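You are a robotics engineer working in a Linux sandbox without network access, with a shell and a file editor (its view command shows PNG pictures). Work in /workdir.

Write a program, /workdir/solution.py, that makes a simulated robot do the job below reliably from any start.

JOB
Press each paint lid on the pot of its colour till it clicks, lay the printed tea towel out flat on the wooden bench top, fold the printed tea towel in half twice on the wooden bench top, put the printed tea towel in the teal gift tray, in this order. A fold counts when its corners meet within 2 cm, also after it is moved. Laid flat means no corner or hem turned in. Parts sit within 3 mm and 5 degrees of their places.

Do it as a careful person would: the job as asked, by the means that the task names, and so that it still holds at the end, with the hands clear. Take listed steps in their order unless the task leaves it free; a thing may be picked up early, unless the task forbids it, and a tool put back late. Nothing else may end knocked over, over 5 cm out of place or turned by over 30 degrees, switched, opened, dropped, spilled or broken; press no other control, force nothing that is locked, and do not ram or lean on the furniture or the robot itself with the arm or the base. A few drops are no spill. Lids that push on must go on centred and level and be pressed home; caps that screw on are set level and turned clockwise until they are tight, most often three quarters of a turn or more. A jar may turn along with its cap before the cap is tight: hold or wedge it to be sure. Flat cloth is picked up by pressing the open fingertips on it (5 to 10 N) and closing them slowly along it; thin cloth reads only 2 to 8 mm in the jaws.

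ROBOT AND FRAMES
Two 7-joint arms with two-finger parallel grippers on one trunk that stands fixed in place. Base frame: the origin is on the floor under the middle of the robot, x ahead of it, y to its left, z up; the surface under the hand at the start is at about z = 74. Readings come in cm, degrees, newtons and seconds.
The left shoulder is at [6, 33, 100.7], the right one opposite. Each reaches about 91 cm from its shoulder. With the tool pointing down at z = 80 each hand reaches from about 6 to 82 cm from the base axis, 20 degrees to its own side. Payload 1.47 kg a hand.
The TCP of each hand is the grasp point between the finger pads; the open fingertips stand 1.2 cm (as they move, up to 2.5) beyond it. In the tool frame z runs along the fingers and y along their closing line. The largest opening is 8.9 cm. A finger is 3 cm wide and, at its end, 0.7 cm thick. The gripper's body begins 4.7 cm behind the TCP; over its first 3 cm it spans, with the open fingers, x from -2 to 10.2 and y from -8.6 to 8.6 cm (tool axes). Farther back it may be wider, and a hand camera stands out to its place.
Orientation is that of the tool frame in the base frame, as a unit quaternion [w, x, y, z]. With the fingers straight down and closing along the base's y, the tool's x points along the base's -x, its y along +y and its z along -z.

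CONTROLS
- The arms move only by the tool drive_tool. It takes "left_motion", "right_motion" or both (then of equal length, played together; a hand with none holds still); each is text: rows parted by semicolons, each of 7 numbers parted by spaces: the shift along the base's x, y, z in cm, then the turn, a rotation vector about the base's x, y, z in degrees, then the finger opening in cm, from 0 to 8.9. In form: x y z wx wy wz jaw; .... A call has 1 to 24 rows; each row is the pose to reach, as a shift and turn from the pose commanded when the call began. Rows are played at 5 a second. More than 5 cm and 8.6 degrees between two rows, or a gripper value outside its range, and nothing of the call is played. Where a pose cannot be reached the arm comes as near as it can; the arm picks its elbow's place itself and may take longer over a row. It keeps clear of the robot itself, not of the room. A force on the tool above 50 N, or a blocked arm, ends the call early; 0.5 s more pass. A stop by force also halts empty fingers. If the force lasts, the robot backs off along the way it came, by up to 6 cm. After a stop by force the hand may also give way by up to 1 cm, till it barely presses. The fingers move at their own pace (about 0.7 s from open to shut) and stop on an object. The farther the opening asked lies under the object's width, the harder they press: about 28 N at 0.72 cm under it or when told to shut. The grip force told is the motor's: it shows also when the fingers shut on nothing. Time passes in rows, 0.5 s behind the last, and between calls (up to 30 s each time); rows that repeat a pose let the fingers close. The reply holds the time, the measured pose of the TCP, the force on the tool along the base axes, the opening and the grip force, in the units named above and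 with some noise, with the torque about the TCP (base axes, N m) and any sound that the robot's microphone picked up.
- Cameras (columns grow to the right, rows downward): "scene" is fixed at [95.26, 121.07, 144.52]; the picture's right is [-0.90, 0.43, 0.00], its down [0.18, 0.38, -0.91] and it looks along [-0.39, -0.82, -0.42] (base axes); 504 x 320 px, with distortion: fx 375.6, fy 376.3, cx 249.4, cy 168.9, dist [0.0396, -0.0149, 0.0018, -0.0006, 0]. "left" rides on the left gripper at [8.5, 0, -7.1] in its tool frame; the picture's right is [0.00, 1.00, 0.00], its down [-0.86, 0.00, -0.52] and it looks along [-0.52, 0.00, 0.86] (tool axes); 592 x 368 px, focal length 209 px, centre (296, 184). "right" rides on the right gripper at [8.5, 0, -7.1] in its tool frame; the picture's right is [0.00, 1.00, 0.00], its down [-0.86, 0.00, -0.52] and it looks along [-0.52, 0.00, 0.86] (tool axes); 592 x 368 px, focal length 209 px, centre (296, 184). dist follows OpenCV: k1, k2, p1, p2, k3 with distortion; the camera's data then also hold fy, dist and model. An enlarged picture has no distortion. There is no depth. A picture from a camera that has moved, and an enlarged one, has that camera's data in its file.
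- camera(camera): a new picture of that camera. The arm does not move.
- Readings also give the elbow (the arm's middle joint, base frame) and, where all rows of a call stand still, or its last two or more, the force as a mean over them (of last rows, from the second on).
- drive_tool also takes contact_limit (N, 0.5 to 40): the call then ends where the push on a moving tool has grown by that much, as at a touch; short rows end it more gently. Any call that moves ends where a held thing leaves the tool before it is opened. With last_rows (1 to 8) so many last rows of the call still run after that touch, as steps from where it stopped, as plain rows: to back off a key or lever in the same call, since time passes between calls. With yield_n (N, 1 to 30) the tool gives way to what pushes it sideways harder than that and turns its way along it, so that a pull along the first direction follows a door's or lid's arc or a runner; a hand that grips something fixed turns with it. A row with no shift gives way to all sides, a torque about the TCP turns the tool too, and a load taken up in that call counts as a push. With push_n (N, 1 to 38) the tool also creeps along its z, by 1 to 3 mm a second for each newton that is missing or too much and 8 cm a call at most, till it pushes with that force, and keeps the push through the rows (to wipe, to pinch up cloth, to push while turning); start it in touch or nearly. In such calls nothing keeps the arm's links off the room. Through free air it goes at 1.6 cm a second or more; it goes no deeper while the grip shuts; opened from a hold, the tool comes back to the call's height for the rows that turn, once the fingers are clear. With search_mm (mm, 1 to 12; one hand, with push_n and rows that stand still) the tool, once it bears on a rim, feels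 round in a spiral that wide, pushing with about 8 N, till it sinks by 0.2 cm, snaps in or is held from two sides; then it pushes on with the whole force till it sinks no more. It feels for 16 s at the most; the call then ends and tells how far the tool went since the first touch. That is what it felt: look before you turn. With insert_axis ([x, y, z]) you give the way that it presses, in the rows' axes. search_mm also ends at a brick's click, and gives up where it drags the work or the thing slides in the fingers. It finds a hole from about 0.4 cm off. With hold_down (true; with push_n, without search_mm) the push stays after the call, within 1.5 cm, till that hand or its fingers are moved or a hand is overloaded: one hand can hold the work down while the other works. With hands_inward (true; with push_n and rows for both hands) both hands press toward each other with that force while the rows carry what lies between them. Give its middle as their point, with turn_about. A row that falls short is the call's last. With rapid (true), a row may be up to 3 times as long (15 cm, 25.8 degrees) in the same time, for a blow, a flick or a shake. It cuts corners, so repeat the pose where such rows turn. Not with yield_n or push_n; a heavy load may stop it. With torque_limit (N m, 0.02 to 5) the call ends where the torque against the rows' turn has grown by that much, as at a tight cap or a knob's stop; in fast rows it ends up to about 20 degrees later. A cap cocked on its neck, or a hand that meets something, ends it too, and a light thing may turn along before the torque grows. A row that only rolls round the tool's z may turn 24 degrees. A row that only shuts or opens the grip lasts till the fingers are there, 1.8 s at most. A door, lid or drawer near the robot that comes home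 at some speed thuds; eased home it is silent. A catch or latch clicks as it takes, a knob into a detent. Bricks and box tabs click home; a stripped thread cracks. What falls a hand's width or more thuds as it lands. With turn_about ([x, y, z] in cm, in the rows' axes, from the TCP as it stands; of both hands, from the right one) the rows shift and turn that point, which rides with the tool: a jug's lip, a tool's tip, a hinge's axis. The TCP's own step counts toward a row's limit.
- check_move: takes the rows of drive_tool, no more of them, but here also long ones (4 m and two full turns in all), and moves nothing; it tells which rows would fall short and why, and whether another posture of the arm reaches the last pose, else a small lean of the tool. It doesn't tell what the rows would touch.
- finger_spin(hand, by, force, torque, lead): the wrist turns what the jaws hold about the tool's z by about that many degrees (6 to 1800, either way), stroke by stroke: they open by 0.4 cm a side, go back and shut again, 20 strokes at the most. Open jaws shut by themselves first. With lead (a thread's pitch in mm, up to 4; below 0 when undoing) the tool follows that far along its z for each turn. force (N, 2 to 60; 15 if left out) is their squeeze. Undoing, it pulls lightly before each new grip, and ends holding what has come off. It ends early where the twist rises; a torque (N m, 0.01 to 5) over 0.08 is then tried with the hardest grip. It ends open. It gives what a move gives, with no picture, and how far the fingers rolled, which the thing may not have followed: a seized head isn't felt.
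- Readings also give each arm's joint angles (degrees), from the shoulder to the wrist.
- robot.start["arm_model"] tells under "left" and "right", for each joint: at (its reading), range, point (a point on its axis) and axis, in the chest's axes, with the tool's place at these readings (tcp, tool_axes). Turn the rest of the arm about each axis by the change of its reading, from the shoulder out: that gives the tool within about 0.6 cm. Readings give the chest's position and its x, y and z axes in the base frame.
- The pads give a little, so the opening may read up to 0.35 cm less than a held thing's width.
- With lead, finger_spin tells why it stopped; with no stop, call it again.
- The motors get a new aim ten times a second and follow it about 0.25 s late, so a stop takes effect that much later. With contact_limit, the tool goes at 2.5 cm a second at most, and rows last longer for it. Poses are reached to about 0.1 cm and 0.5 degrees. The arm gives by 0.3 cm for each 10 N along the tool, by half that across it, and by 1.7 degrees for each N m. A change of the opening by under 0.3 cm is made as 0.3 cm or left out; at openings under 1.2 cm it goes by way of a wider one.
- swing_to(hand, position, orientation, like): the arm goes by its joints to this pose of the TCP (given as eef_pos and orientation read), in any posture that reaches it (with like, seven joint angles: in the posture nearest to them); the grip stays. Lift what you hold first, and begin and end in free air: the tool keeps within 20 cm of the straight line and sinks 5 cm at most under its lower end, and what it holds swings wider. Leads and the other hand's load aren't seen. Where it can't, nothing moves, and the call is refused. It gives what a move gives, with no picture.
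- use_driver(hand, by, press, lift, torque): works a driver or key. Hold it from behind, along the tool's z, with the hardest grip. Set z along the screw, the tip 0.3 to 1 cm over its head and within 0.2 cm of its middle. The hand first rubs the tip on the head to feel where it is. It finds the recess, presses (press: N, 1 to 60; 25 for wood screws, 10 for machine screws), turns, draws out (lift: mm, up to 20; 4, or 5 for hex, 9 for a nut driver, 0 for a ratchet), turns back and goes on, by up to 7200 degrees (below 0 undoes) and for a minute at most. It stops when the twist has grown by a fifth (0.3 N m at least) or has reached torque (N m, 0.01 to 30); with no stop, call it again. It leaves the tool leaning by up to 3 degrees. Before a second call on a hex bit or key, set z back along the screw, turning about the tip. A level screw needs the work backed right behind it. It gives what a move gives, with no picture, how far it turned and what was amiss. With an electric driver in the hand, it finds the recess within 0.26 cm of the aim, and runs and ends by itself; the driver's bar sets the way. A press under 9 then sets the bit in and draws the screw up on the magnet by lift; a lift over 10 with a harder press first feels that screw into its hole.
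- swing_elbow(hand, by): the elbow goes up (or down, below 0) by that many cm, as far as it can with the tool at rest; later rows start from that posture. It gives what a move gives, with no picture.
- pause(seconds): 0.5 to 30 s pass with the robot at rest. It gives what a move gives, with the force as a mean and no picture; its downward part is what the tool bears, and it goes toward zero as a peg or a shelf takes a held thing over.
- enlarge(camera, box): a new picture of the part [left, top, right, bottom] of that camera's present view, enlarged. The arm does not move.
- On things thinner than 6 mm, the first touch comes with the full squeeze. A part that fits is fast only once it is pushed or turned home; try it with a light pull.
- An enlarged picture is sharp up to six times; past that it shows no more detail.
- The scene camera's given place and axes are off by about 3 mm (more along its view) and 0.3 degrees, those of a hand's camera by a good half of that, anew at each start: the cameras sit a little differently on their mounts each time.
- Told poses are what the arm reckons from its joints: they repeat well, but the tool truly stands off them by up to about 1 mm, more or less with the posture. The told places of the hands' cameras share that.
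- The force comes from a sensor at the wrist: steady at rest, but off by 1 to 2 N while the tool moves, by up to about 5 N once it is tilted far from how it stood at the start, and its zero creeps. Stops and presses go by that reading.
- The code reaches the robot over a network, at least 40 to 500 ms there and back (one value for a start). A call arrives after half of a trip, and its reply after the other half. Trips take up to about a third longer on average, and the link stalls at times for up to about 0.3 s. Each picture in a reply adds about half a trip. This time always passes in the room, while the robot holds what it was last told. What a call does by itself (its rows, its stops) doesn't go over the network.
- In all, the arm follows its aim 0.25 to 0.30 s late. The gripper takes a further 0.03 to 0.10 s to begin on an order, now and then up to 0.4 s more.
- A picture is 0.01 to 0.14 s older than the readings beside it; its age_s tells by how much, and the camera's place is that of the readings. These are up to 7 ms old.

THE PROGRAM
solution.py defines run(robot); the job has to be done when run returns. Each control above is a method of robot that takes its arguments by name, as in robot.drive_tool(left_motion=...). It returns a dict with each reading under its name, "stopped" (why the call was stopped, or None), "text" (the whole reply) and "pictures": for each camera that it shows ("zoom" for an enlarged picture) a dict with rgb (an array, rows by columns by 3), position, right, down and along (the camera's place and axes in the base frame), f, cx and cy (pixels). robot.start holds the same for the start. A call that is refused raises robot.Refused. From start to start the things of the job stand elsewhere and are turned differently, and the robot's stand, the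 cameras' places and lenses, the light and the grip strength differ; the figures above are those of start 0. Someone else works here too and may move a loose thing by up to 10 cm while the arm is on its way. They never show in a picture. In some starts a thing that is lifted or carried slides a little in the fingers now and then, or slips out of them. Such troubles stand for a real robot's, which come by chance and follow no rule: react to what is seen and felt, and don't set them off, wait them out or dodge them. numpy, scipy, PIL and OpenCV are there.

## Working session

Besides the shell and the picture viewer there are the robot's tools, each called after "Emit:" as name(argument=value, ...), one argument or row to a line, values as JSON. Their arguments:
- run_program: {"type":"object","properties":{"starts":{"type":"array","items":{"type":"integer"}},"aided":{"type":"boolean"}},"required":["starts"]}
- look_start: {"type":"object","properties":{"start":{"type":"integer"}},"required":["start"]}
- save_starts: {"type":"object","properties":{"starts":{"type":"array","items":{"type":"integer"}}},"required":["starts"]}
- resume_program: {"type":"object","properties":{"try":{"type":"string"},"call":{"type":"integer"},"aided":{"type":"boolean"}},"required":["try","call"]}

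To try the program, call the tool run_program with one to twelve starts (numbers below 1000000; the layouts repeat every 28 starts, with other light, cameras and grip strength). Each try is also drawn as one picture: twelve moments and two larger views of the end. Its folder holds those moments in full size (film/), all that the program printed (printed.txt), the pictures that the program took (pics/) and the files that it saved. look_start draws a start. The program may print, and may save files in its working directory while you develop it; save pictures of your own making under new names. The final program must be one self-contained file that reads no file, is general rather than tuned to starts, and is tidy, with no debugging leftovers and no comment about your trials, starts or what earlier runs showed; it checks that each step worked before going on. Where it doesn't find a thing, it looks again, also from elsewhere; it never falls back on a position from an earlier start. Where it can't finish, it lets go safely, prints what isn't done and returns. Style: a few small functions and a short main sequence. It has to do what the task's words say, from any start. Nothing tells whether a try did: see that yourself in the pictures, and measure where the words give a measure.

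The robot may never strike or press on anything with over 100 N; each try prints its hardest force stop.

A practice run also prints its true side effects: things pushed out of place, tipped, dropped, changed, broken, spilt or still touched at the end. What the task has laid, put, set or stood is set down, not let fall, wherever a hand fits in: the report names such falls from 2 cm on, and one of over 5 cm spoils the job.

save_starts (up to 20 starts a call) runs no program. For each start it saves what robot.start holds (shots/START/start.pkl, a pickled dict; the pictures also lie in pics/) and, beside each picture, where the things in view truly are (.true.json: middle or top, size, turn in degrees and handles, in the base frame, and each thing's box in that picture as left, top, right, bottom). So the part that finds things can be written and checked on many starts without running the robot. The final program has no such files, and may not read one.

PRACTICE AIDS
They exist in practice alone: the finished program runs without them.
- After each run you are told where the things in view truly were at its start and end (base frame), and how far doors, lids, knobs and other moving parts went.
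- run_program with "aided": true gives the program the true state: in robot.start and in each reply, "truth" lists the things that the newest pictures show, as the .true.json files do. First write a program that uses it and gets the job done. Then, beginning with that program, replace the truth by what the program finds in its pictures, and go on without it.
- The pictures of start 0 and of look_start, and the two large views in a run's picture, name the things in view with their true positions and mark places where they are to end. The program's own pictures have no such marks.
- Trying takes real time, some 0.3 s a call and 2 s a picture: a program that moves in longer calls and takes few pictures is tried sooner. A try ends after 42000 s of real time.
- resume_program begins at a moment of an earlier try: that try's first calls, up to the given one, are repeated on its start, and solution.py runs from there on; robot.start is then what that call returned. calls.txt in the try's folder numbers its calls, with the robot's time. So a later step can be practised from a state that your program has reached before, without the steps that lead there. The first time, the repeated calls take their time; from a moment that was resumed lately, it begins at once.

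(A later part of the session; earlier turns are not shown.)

```bash
cd /workdir; sed -n 288,350p src/cloth.py; cat src/clothsee.py; cat src/devcloth.py src/e9.py src/dev.py
```

```text
def lay_diagonal(bot, bench, span):
    """Laid down by its diagonal the towel shows its other corners. The right hand lets go."""
    near = vec(max(bench.edge + 6, 29), bench.lane + 20 - span / 2)
    carry(bot, abreast(near + (20, 0), 39, span, CROSSWISE), abreast(near + (36, 0), 37, span, CROSSWISE))
    carry(bot, *(abreast(near + (x, 0), z, span, CROSSWISE) for x, z in ((20, 20), (6, 7), (0, 4.5))), step=4)
    bot.play({"right": [[0, 0, rise, 0, 0, 0, 3.5] for rise in (0, 3, 7)]})


def find_ear(bot, bench):
    """The corner next to the one in the left hand, if it lies open."""
    hold = bot.pose("left")[:2]
    carry(bot, over("right", hold + (24, -19), 24, 90), jaw=OPEN)
    scene = bench.see("right", hold + (28, -12), 22)
    points = scene.points()
    ear = points[np.argmax(points @ toward(25) - 3 * (norm(points - hold) - SHORT).clip(0))]
    short = unit(hold - ear)
    log("EARS", ear, norm(hold - ear), [(np.round(c.xy, 1).tolist(), round(c.flaw, 2), round(heading(c.short) - heading(short))) for c in scene.corners(1)], DIST(bot.pose("left")), DIST(vec(*ear, TOP)))
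    seen = [c for c in scene.corners() if norm(c.xy - ear) < 6 and c.short @ short > 0.6]
    if norm(ear - hold) > 23 - 2 * bool(seen):
        return seen[0] if seen else Corner(ear, -right_of(short), short, 1)


def take_ear(bot, bench, span):
    """The right hand changes from the diagonal to the short edge."""
    for again in (False, True):
        if again:
            take_anywhere(bot, bench, bench.see("right"), "right", bot.pose("left")[:2])
        lay_diagonal(bot, bench, max(apart(bot), span - 3) if again else span)
        for depth in BITES:
            ear = find_ear(bot, bench)
            if not ear:
                break
            if take_corner(bot, bench, "right", ear, depth, 160):
                return
    raise Setback("the fingers did not get the corner")


def pull_taut(bot, bench, yaws, limit):
    """Returns the span at which the held edge is taut, and how it twists the left hand."""
    middle, span = vec(bench.edge + 14, bench.lane + 2), np.clip(apart(bot), 23, 26)
    carry(bot, abreast(middle, 27, span, yaws))
    slack, twist = bot.force("left")[1], bot.state["left_ft_torque"][2]
    while span < limit and slack - bot.force("left")[1] < 4:
        span += 2.5 if span < 27 else 1.2
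        carry(bot, abreast(middle, 27, span, yaws))
    log("NOTE U%.1f/%.1f/%.2f" % (span, slack - bot.force("left")[1], bot.state["left_ft_torque"][2] - twist))
    return min(span, limit, SHORT - 2 * INSET), bot.state["left_ft_torque"][2] - twist


class Hold:
    """The way both hands hold an edge of the towel, and where they have to be for any other place of it."""

    def __init__(self, edge, ends, deeper=0.0):
        self.edge, self.ends, self.deeper = edge, ends, deeper
        self.length = norm(ends[0] - ends[1])
        self.bites = self.bites_for(ends.mean(0), way_of(ends), edge.side)
        self.opening = max(toward(grip.skew) @ (grip.depth, grip.inset) for grip in edge[-2:]) + deeper + GAP

    def bites_for(self, middle, across, side):
        """Side is 1 or -1 for an edge that lies facing to the right or left of its way, and 0 for one that the towel hangs from."""
        bites, turn = {}, nearest_turn(heading(across), self.edge.way) - 90


LONG, SHORT = 48.0, 35.0
STARS = np.array([(2.67 + 10.67 * i, 3.5 + 7 * j) for i in range(2) for j in range(2)])
HEARTS = np.array([(8, 7), (8, 14), (18.67, 7)])
TRAY_SIZE, TRAY_HEIGHT = vec(22.5, 30), 3.5
BENCH_AREA = (10, -70), (105, 75)
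Corner = collections.namedtuple("Corner", "xy long short flaw")


def largest(mask, weight=None):
    """The connected part of the mask that holds the most weight."""
    parts, count = ndi.label(mask)
    totals = ndi.sum(mask if weight is None else weight, parts, range(1, count + 1))
    return parts == 1 + np.argmax(totals) if count and max(totals) > 0 else mask & False


def flooded(rgb, inside, outside):
    """The inside, grown up to the sharpest edges that part it from the outside."""
    return cv2.watershed(np.uint8(rgb), np.int32(np.where(inside, 2, outside))) == 2


def shades(rgb):
    return np.moveaxis(np.log(cv2.GaussianBlur(np.float32(rgb), (0, 0), 0.8) + 5), -1, 0)


def wood_colour(pic):
    """Warmth (red over blue) and blue of the bench top, which is the warmest large thing in the picture."""
    r, g, b = shades(pic["rgb"])
    brown = (r > 4.3) & (abs(r - b - 0.35) < 0.3) & (abs(r - g - 0.63 * (r - b)) < 0.05)
    if not brown.any():
        raise Setback("the bench is not to be seen")
    wood = brown & (r - b > np.percentile((r - b)[brown], 80) - 0.12)
    return np.median((r - b)[wood]), np.median(b[wood])


class Scene(Plan):
    """Wood, tray and towel as one picture shows them on the level z; plain is the weight of cloth that shows no print."""

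    def __init__(self, pic, z=TOP, area=BENCH_AREA, cell=0.2, plain=0.0):
        super().__init__(pic, z, *area, cell)
        r, g, b = shades(self.rgb)
        warmth, blue = wood_colour(pic)
        self.clear = self.seen & (np.maximum(r, b) > 4.3)
        self.wood = self.clear & (r - b > warmth - 0.15) & (r - g < 0.45)
        self.teal = self.seen & (g - r > 0.35) & (b - g < 0.3)
        stars = self.clear & (b - g > 0.2) & (b - r > 0.3) & (g - r < 1.3 * (b - g))
        hearts = self.clear & (r - g > 0.4) & (r - g > 2.8 * (g - b))
        blue = np.median(b[self.wood]) if self.wood.mean() > 0.1 else blue
        paleness = np.where(self.clear & (r - b < warmth - 0.1) & (g - r < 0.2), (warmth - r + b).clip(max=0.4) + b - blue, 0)
        pale, marks = paleness > (0.58 if plain else 0.8), stars | hearts
        sure = ndi.binary_closing(pale | marks, iterations=2)
        cloth = ndi.binary_opening(sure | flooded(self.rgb, sure, paleness < 0.25) & (paleness > 0.45), iterations=2)
        self.printed = pale & ndi.maximum_filter(marks, int(5 / cell))
        self.cloth = ndi.binary_fill_holes(largest(cloth, self.printed + plain * pale))
        self.stars, self.hearts = self.middles(self.clear & (b - g > 0.12) & (b - r > 0.18)), self.middles(hearts)

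    def middles(self, marks):
        _, _, stats, middles = cv2.connectedComponentsWithStats(np.uint8(marks & self.cloth))
        return self.low + self.cell * middles[1:, ::-1][stats[1:, -1] * self.cell ** 2 > 1.3]

    def area(self):
        return self.cloth.sum() * self.cell ** 2

    def points(self):
        if self.area() < 4:
            raise Setback("the towel is not to be seen")
        return self.xy[self.cloth]

    def farthest(self, direction):
        return self.points()[np.argmax(self.points() @ direction)]

    def axis(self, near):
        """The way of the outline's sides that is nearest to this one."""
        return toward(nearest_turn(cv2.minAreaRect(np.float32(self.points()))[2], heading(near), 90))

    def at(self, mask, xy):
        return ndi.map_coordinates(mask, ((np.atleast_2d(xy) - self.low) / self.cell).T, order=0)

    def cover(self, xy, radius):
        return (self.cloth | self.printed)[norm(self.xy - xy) < radius].mean()

    def corner(self, u, v, near=None):
        """The corner of the outline between the sides that face u and v."""
        points = self.points()
        points = points[norm(points - (self.farthest(u + v) if near is None else near)) < 3.5]
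        return u * np.percentile(points @ u, 98) + v * np.percentile(points @ v, 98)

    def ends(self, across, side=-1):
        """The left and right end of the side that runs this way and faces to its left (-1) or right (1)."""
        return np.array([self.corner(side * right_of(across), SIDE[h] * across) for h in HANDS])

    def frames(self):
        """For each star, taken as a corner star, the corner that the print implies and the ways of its long and short edge."""
        for star, heart, turn in itertools.product(self.stars, self.hearts, (1, -1)):
            if 5.2 < norm(heart - star) < 7.4:
                angle = heading(heart - star) - turn * heading(HEARTS[0] - STARS[0])
                axes = np.array([toward(angle), toward(angle + 90 * turn)])
                pairs = [(due, min(seen - star, key=lambda mark: norm(mark - due)))
                         for marks, seen in ((STARS[1:], self.stars), (HEARTS, self.hearts)) for due in (marks - STARS[0]) @ axes]
                angle += np.mean([nearest_turn(heading(mark) - heading(due), 0) for due, mark in pairs if norm(mark - due) < 1.7])
                axes = np.array([toward(angle), toward(angle + 90 * turn)])
                yield star - STARS[0] @ axes, axes

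    def flaw(self, xy, axes):
        """How much the outline differs from a square corner here; the tip weighs most."""
        spots = np.mgrid[-3:5:0.25, -3:5:0.25].reshape(2, -1).T
        depth, places = spots.min(1), xy + spots @ axes
        wrong = np.where(depth > 0, ~self.at(self.cloth, places), self.at(self.cloth | ~self.seen, places))
        return np.sum(wrong * (abs(depth) > 0.6) / (1 + norm(spots) / 2)) / 16

    def corners(self, limit=0.25):
        """The towel's own corners that lie open on the bench."""
        found = []
        for c in sorted((Corner(xy, *axes, self.flaw(xy, axes)) for xy, axes in self.frames()), key=lambda c: c.flaw):
            if c.flaw < limit and all(norm(c.xy - f.xy) > 6 for f in found):
                found.append(c._replace(xy=self.corner(-c.long, -c.short, c.xy)))
        return found

    def tips(self):
        """The four ends of the outline's diagonals, in order round it."""
        return np.array([self.farthest(toward(heading(self.axis((1, 0))) + a)) for a in (45, 135, 225, 315)])

    def lies_flat(self):
        """Whether the whole print shows, with full sides and a margin beyond each corner star."""
        if len(self.stars) < 25 or self.area() < LONG * SHORT:
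            return False
        sides = list(zip(self.tips(), np.roll(self.tips(), -1, 0), (LONG, SHORT, LONG, SHORT)))
        gaps = ndi.distance_transform_edt(~self.cloth) * self.cell
        return all(norm(a - b) > full - 2 and self.at(gaps, np.linspace(a, b)).max() < 1.6 and norm(self.stars - a).min() > 2.8 for a, b, full in sides)


V = {"beyond1": (-0.7, 0.6), "beyond2": 0.1, "along2": 0.0, "aside1": 0.3, "sweep": 4, "inch": 10, "low1": 0.8}


def TW():
    t = TRUTH.get("printed tea towel", {})
    if "own_corners" not in t:
        return ""
    c = np.array(t["own_corners"])
    return "TW " + " ".join("(%.1f %.1f %.1f)" % (p[0], p[1], p[2] - 74) for p in c) + " xy %.1f xyz %.1f open %s top %.1f" % (
        norm((c[:, None] - c)[..., :2]).max(), norm(c[:, None] - c).max(), t.get("lies_open"), t["top_z"] - 74)


def DIST(p):
    return norm(np.array(TRUTH.get("printed tea towel", {}).get("own_corners", [[0, 0, 0]])) - p[:3]).round(1)


def zoom(bot, hands, tag):
    for h in hands:
        bot.look(h, (166, 130, 426, 292))
    log("Z_" + tag, *[bot.width(h) for h in hands])


def GOOD_ENOUGH(turn):
    return turn >= 3 and TRUTH.get("printed tea towel", {}).get("lies_open", 0) >= 0.93


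def LATE(bot):
    if _time.time() - getattr(bot.robot, "t0", 1e18) > CAP[0] - 900:
        raise TimeoutError("late")


def GROSS():
    c = np.array(TRUTH.get("printed tea towel", {}).get("own_corners", np.zeros((4, 3))))[:, :2]
    c = c[np.argsort(-c[:, 1])]
    if max(norm(c[0] - c[1]), norm(c[2] - c[3])) > 3.5:
        raise Setback("gross fold 1")

STARTS = [496, 500, 501, 503, 505, 508, 511, 517, 524, 528, 529, 531]

def main(robot):
    bot = Bot(Spy(robot))
    k = STARTS.index(START) if START in STARTS else 0
    bench = Bench(bot)
    log("BENCH", bench.edge, bench.lane, TRUTH["wooden bench top"]["top"][0] - 40)
    for attempt in range(5):
        a, b = (k + attempt) % 3 > 0, (k + attempt) % 2
        V.update(release1=(PAT_DOWN, UNROLL)[a], low1=(0.95, 0.8)[a], release2=(LET_FALL, UNROLL)[b])
        log("CHECK attempt", attempt, "PU"[a], "LU"[b])
        try:
            pack_towel(bot, bench)
        except Setback as trouble:
            log("SETBACK", trouble, [f.name for f in _tb.extract_tb(trouble.__traceback__)][2:])
            let_go(bot, bench)


def run(robot):
    try:
        main(robot)
    except Exception:
        log(_tb.format_exc())


import os as _os, time as _time, json as _json, traceback as _tb
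try:
    START = int(_os.getcwd().split("start")[-1].split("_")[0])
except ValueError:
    START = -1
TRUTH = {}
CAP = [3400]


def log(*a):
    a = [np.round(x, 2).tolist() if isinstance(x, (np.ndarray, float, np.floating)) else x for x in a]
    if START < 0:
        print(*a)
        return
    with open("log.txt", "a") as f:
        print(*a, file=f)


class Spy:
    """Logs every call."""
    def __init__(self, robot):
        self._r = robot
        self.start = robot.start
        self.n = 0
        self.k = 0
        self.t0 = _time.time()
        TRUTH.update({t["name"]: t for t in robot.start.get("truth", [])})
        self.Refused = robot.Refused

    def __getattr__(self, name):
        f = getattr(self._r, name)

        def call(**kw):
            if _time.time() - self.t0 > CAP[0]:
                raise TimeoutError("cap")
            try:
                rep = f(**kw)
            except Exception as e:
                log("EXC", name, kw, repr(e))
                raise
            self.n += 1
            TRUTH.update({t["name"]: t for t in rep.get("truth", [])})
            head = "#%d [%.0f]" % (self.n, _time.time() - self.t0)
            if name in ("camera", "enlarge"):
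                tw = {t["name"]: t for t in rep.get("truth", [])}.get("printed tea towel", {})
                log(head, "PIC", self.k, *kw.values(), tw.get("own_corners", ""), tw.get("lies_open", ""), tw.get("top_z", ""))
                if "truth" in rep:
                    _json.dump(rep["truth"], open("truth%03d.json" % self.k, "w"))
                self.k += 1
            elif "time_s" in rep:
                b = Bot.__new__(Bot); b.state = rep
                hs = [h for h in HANDS if h + "_motion" in kw or kw.get("hand") == h]
                known = ("eef_pos", "orientation", "wrist_force", "ft_torque", "width", "finger_force", "joint angles", "elbow", "mean force", "joints allow")
                extra = [l for l in rep["text"].split("\n") if not l.startswith(("chest", "time_s", "stopped")) and not any(k in l.split(":")[0] for k in known)]
                log(head, "t=%.1f" % rep["time_s"], "" if name == "drive_tool" else name,
                    *["%s n=%d %s F%s w%.2f j7=%d |" % (h[0], kw.get(h + "_motion", "").count(";") + 1, np.round(b.pose(h), 2).tolist(), b.force(h).tolist(), b.width(h), rep[h + "_joint angles"][6]) for h in hs],
                    {k: v for k, v in kw.items() if "motion" not in k} or "", (rep["stopped"] or "")[:160], extra or "")
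            return rep
        return call
```

```bash
cd /workdir; cat src/base.py src/geom.py; cat tools/f3.py
```

```text
import collections
import contextlib
import itertools

import cv2
import numpy as np
from scipy import ndimage as ndi
from scipy.spatial.transform import Rotation as Rot

HANDS = ("left", "right")
OTHER = {"left": "right", "right": "left"}
SIDE = {"left": 1.0, "right": -1.0}
SHOULDER = {"left": np.array([6.0, 33.0, 100.7]), "right": np.array([6.0, -33.0, 100.7])}
OPEN = 8.9
TOP = 74.0
TIP = 2.45
STRAIGHT = 23.0
DOWN = Rot.from_matrix(np.diag([-1.0, 1.0, -1.0]))


def vec(*a):
    return np.array(a, float)


def norm(v):
    return np.linalg.norm(v, axis=-1)


def unit(v):
    return v / max(norm(v), 1e-9)


def heading(v):
    return np.degrees(np.arctan2(v[1], v[0]))


def toward(angle):
    return vec(np.cos(np.radians(angle)), np.sin(np.radians(angle)))


def right_of(v):
    return vec(v[1], -v[0])


def nearest_turn(angle, near, period=360):
    return near + (angle - near + period / 2) % period - period / 2


def tip_length(jaw):
    """How far the fingertips stand beyond the TCP at this opening."""
    return np.sqrt(5.5 ** 2 - (jaw / 2 - 0.9) ** 2) - 3.0


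def pose(xy, z, yaw=180.0, lean=(0.0, 0.0)):
    """Fingertip place, turn about the tool and the lean of the fingers (degrees toward base x and y)."""
    return vec(xy[0], xy[1], z, yaw, lean[0], lean[1])


def rotation(p):
    return Rot.from_rotvec([p[5], -p[4], 0], degrees=True) * Rot.from_euler("z", p[3], degrees=True) * DOWN


def pointing(p):
    tilt = np.radians(norm(p[4:]))
    return vec(*(unit(p[4:]) * np.sin(tilt)), -np.cos(tilt))


def advance(p, distance):
    return p + vec(*(distance * pointing(p)), 0, 0, 0)


def tcp(p):
    return advance(p, -TIP)[:3]


def stretch(hand, p):
    """Distance from shoulder to wrist; the straight arm spans 64.9 cm."""
    z = pointing(p)
    v = p[:3] - (24.7 + TIP) * z - SHOULDER[hand]
    return np.hypot(v @ z, norm(v - (v @ z) * z) - 7.6)


def reachable(hand, p, limit=62.5):
    """The pose, leaning toward or away from the shoulder as far as it takes to reach it."""
    p = p.copy()
    out = p[:2] - SHOULDER[hand][:2]
    p[4:] -= unit(out) * max(0, 19 - norm(out) - 0.5 * (p[2] - TOP)) / 0.3
    for _ in range(40):
        if stretch(hand, p) > limit:
            p[4:] += 2 * unit(out)
    return p


def motion(a, b):
    """Shift of the TCP and rotation vector that lead from one pose to another."""
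    return vec(*(tcp(b) - tcp(a)), *(rotation(b) * rotation(a).inv()).as_rotvec(degrees=True))


def subdivided(paths, step, turn):
    """The hands' paths in equally many short steps."""
    dense = {h: path[:1] for h, path in paths.items()}
    for legs in zip(*(zip(path, path[1:]) for path in paths.values())):
        n = int(max(max(norm(b[:3] - a[:3]) / step, norm(tcp(b) - tcp(a)) / 4.7, norm(b[3:] - a[3:]) / turn) for a, b in legs)) + 1
        while max(norm(motion(p, p + (b - a) / n)[3:]) for a, b in legs for p in (a, b - (b - a) / n)) > turn + 0.4:
            n += 1
        for h, (a, b) in zip(paths, legs):
            dense[h] += list(np.linspace(a, b, n + 1)[1:])
    return dense


class Setback(Exception):
    """A step did not work; the scene has to be looked at again."""


class Bot:
    def __init__(self, robot):
        self.robot = robot
        self.state = robot.start
        self.gains = {h: white_balance(robot.start["pictures"][h]) for h in HANDS}
        self.jaw = {h: min(OPEN, robot.start[h + "_width"]) if robot.start[h + "_finger_force"] < 3 else 0.0 for h in HANDS}

    def pose(self, h):
        w, x, y, z = self.state[h + "_orientation"]
        turn = Rot.from_quat([x, y, z, w])
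        z = turn.apply([0, 0, 1])
        lean = unit(z[:2]) * np.degrees(np.arccos(np.clip(-z[2], -1, 1)))
        ahead = (Rot.from_rotvec([lean[1], -lean[0], 0], degrees=True).inv() * turn).apply([-1, 0, 0])
        tip = vec(*self.state[h + "_eef_pos"]) + TIP * z
        wound = 180 + SIDE[h] * self.state[h + "_joint angles"][6] + heading(tip - SHOULDER[h])
        return pose(tip, tip[2], nearest_turn(heading(ahead), wound), lean)

    def force(self, h):
        return vec(*self.state[h + "_wrist_force"])

    def wrench(self, h):
        return vec(*self.force(h), *self.state[h + "_ft_torque"])

    def width(self, h):
        return self.state[h + "_width"]

    def heard(self, *sounds):
        return any(s in line for line in self.state["text"].splitlines() if line.startswith("heard") for s in sounds)

    def play(self, rows, **options):
        text = {h + "_motion": "; ".join(" ".join("%.3f" % v for v in r) for r in rs) for h, rs in rows.items()}
        self.state = self.robot.drive_tool(**text, **options)
        self.jaw.update({h: rs[-1][6] for h, rs in rows.items()})
        return self.state

    def follow(self, paths, jaw=None, step=4.5, turn=8.0, **options):
        """Moves the hands together through their lists of poses, and goes on where an elbow was only late in making way."""
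        ahead = subdivided({h: [self.pose(h), *path] for h, path in paths.items()}, step, turn)
        jaws = self.jaw | (jaw if isinstance(jaw, dict) else {} if jaw is None else dict.fromkeys(paths, jaw))
        delays = 0
        while len(next(iter(ahead.values()))) > 1:
            if self.play({h: [[*motion(ps[0], p), jaws[h]] for p in ps[1:25]] for h, ps in ahead.items()}, **options)["stopped"]:
                break
            if not self.misses({h: ps[:25][-1] for h, ps in ahead.items()}):
                ahead = {h: ps[24:] for h, ps in ahead.items()}
            elif "would meet" in self.state["text"] and delays < 3:
                for h in ahead if "robot's body" in self.state["text"] else ():
                    self.lift_elbow(h)
                done = np.argmin(sum(norm(np.array(ps[:-1][:24])[:, :3] - self.pose(h)[:3]) for h, ps in ahead.items()))
                ahead = subdivided({h: [self.pose(h), *ps[done + 1:]] for h, ps in ahead.items()}, step, turn)
                delays += 1
            else:
                break
        return self.state

    def misses(self, poses):
        return any(norm(self.pose(h)[:3] - p[:3]) > 2.5 for h, p in poses.items())

    def go(self, h, *poses, **kw):
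        return self.follow({h: poses}, **kw)

    def settle(self, h, goal):
        for _ in range(4):
            if norm(self.pose(h)[:2] - goal[:2]) > 0.04:
                self.go(h, goal)

    def shift(self, h, by, **kw):
        return self.go(h, self.pose(h) + vec(*by, 0, 0, 0), **kw)

    def fingers(self, hands, *jaws, **options):
        return self.play({h: [[0, 0, 0, 0, 0, 0, j] for j in jaws] for h in hands}, **options)

    def relax(self, h):
        """Brings the elbow up; in free air also back, if it has bent through the straight posture or wound round the shoulder."""
        joints = vec(*self.state[h + "_joint angles"])
        like = joints + max(0, STRAIGHT - joints[3]) * vec(0, -1.1, 0, 2, 0, -0.9, 0)
        turn = heading(self.pose(h)[:2] - SHOULDER[h][:2])
        wrist = SIDE[h] * (self.pose(h)[3] - 180 - turn)
        if abs(joints[2]) > 100 or abs(wrist - joints[6]) > 30:
            like[[0, 1, 2, 4, 6]] = -SIDE[h] * turn, like[1] * np.cos(np.radians(joints[2])), 0, 0, wrist
        with contextlib.suppress(self.robot.Refused):
            if any(like != joints) and self.pose(h)[2] > TOP + 7:
                log("RELAX", h, joints)
                self.state = self.robot.swing_to(hand=h, position=self.state[h + "_eef_pos"], orientation=self.state[h + "_orientation"], like=like.tolist())
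        self.lift_elbow(h)

    def lift_elbow(self, h):
        with contextlib.suppress(self.robot.Refused):
            self.state = self.robot.swing_elbow(hand=h, by=15)

    def look(self, cam, box=None):
        if box is None:
            pic = self.robot.camera(camera=cam)["pictures"][cam]
        else:
            pic = self.robot.enlarge(camera=cam, box=list(box))["pictures"]["zoom"]
        return pic | {"rgb": np.uint8(np.minimum(pic["rgb"] * self.gains.get(cam, 1.0), 255))}


def project(pic, points):
    d = np.asarray(points, float) - pic["position"]
    depth = np.maximum(d @ pic["along"], 1e-3)
    return np.stack([pic["cx"] + pic["f"] * (d @ pic["right"]) / depth,
                     pic["cy"] + pic["f"] * (d @ pic["down"]) / depth], -1) - 0.5


def locate(pic, pixels, z):
    """Where the rays of these pixels meet the level plane at height z."""
    px = np.asarray(pixels, float) + 0.5
    ray = (pic["along"] + (px[..., :1] - pic["cx"]) / pic["f"] * pic["right"]
           + (px[..., 1:] - pic["cy"]) / pic["f"] * pic["down"])
    return pic["position"] + ray * (z - pic["position"][2]) / np.minimum(ray[..., 2:], -1e-3)


def sample(image, pixels):
    px = np.float32(pixels)
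    return cv2.remap(image, px[..., 0], px[..., 1], cv2.INTER_LINEAR)


def lab(rgb):
    return cv2.cvtColor(np.float32(rgb) / 255, cv2.COLOR_RGB2Lab)


class Plan:
    """A picture redrawn as seen from above on the level z; rows run along x, columns along y."""

    def __init__(self, pic, z, low, high, cell):
        self.low, self.cell = np.asarray(low, float), cell
        x, y = np.meshgrid(*(np.arange(a, b, cell) for a, b in zip(low, high)), indexing="ij")
        self.xy = np.dstack([x, y])
        px = project(pic, np.dstack([x, y, np.full(x.shape, z)]))
        self.rgb = sample(np.float32(pic["rgb"]), px)
        self.seen = sample(np.ones(pic["rgb"].shape[:2], np.float32), px) > 0.99

    def around(self, image, radius):
        """The image's values at this distance from each cell, in 16 directions."""
        shifts = [toward(a) * radius / self.cell for a in np.arange(16) * 22.5]
        return np.array([cv2.warpAffine(image, np.float32([[1, 0, -v], [0, 1, -u]]), image.shape[1::-1]) for u, v in shifts])

    def peaks(self, score, least, apart):
        """Cells where the score peaks, the best one last."""
        top = (score == ndi.maximum_filter(score, int(2 * apart / self.cell))) & (score > least)
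        return sorted(zip(*np.nonzero(top)), key=lambda i: score[i])


def white_balance(pic):
    """Gains that give the bench top, which fills most of the picture, its usual colour."""
    plan = Plan(pic, TOP, (35, -50), (85, 25), 0.5)
    wood = plan.rgb[plan.seen & (plan.rgb[..., 0] > np.maximum(plan.rgb[..., 1], 70))] + 5
    gains = vec(1.26, 1, 0.84) / np.median(wood / wood[:, 1:2], 0) if len(wood) else np.ones(3)
    return gains / gains.min()


def maximise(score, guess, spread, rounds=12, count=300):
    """Cross-entropy search; score rates a whole array of candidates at once."""
    random = np.random.default_rng(0)
    best, cover = np.asarray(guess, float), np.diag(np.square(spread, dtype=float))
    for _ in range(rounds):
        tries = np.vstack([best, random.multivariate_normal(best, cover, count)])
        elite = tries[np.argsort(-score(tries))[:count // 8]]
        cover = 0.3 * cover + 0.7 * np.cov(elite.T)
        best = elite[0]
    return best
# f3.py RUN [starts] : corners by layer (L1..L4) in the towel's frame (toward hems, toward open selvedge), per stage
import sys,re,glob,numpy as np
def tw(l): return np.array([list(map(float,t.split())) for t in re.findall(r'\(([-\d. ]+)\)',l.split('TW')[1].split('xy')[0])])
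def f(v): return '('+' '.join('%4.1f'%x for x in v)+')'
run=sys.argv[1]; KEYS=tuple(sys.argv[3].split(',')) if len(sys.argv)>3 else ('LOOSE','SWEPT','HUNG','CORNERS 1')
for d in sorted(glob.glob(f'/workdir/runs/{run}_start*'),key=lambda d:int(d.split('start')[1])):
    if len(sys.argv)>2 and sys.argv[2]!='-' and d.split('start')[1] not in sys.argv[2].split(','): continue
    L=open(d+'/log.txt').read().split('\n')
    var=[l for l in L if l.startswith('VARIANT')]
    print('==',d.split('start')[1],[l for l in L if l.startswith('TAG')][:1],re.findall(r'\[(\d+)\]',[l for l in L if l.startswith('#')][-1])[0],'s')
    o=None; tray=False; pend=[]
    for i,l in enumerate(L):
        if l.startswith('VIEW_flat'):
            o=None; tray=False; pend=[]
            if l.split()[2]=='True':
                c=tw(l); m=c.mean(0); o=[int(np.argmax((c-m)[:,:2]@v)) for v in ((1,-1),(-1,-1),(-1,1),(1,1))]
                pend=['flat%s z'%l.split()[1]+f(c[o,2])]
        if o is None: continue
        if l.startswith('HELD'): pend.append('%s%s/%s'%(l.split()[1][0],*l.split()[2:4]))
        if l.startswith(('SETBACK','Traceback','CHECK')): print('   ',*pend,l[:150]); pend=[]
        if l.startswith('HUNG'): tray=True
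        if l.startswith(KEYS) and 'TW (' in l:
            c=tw(l)[o]; D=np.linalg.norm((c[:,None]-c)[...,:2],axis=-1)
            if D[0,3]>25 and D[1,2]>25:
                print('   ',*pend,'F1 R'+f((c[0]-c[1])[:2]*(1,-1))+' L'+f((c[3]-c[2])[:2])+' z'+f(c[:,2])); pend=[]
            else:
                r=c-np.r_[c[:,:2].mean(0),0.4*tray]; r=r[:,[1,0,2]] if tray else r*(1,-1,1)
                if l.startswith('HUNG'): r[:,2]-=r[:,2].min()
                print('    %-6s'%l.split()[0],' '.join(f(p) for p in r),'xy %.1f 3d %.1f'%(D.max(),np.linalg.norm(c[:,None]-c,axis=-1).max()),*pend); pend=[]
```

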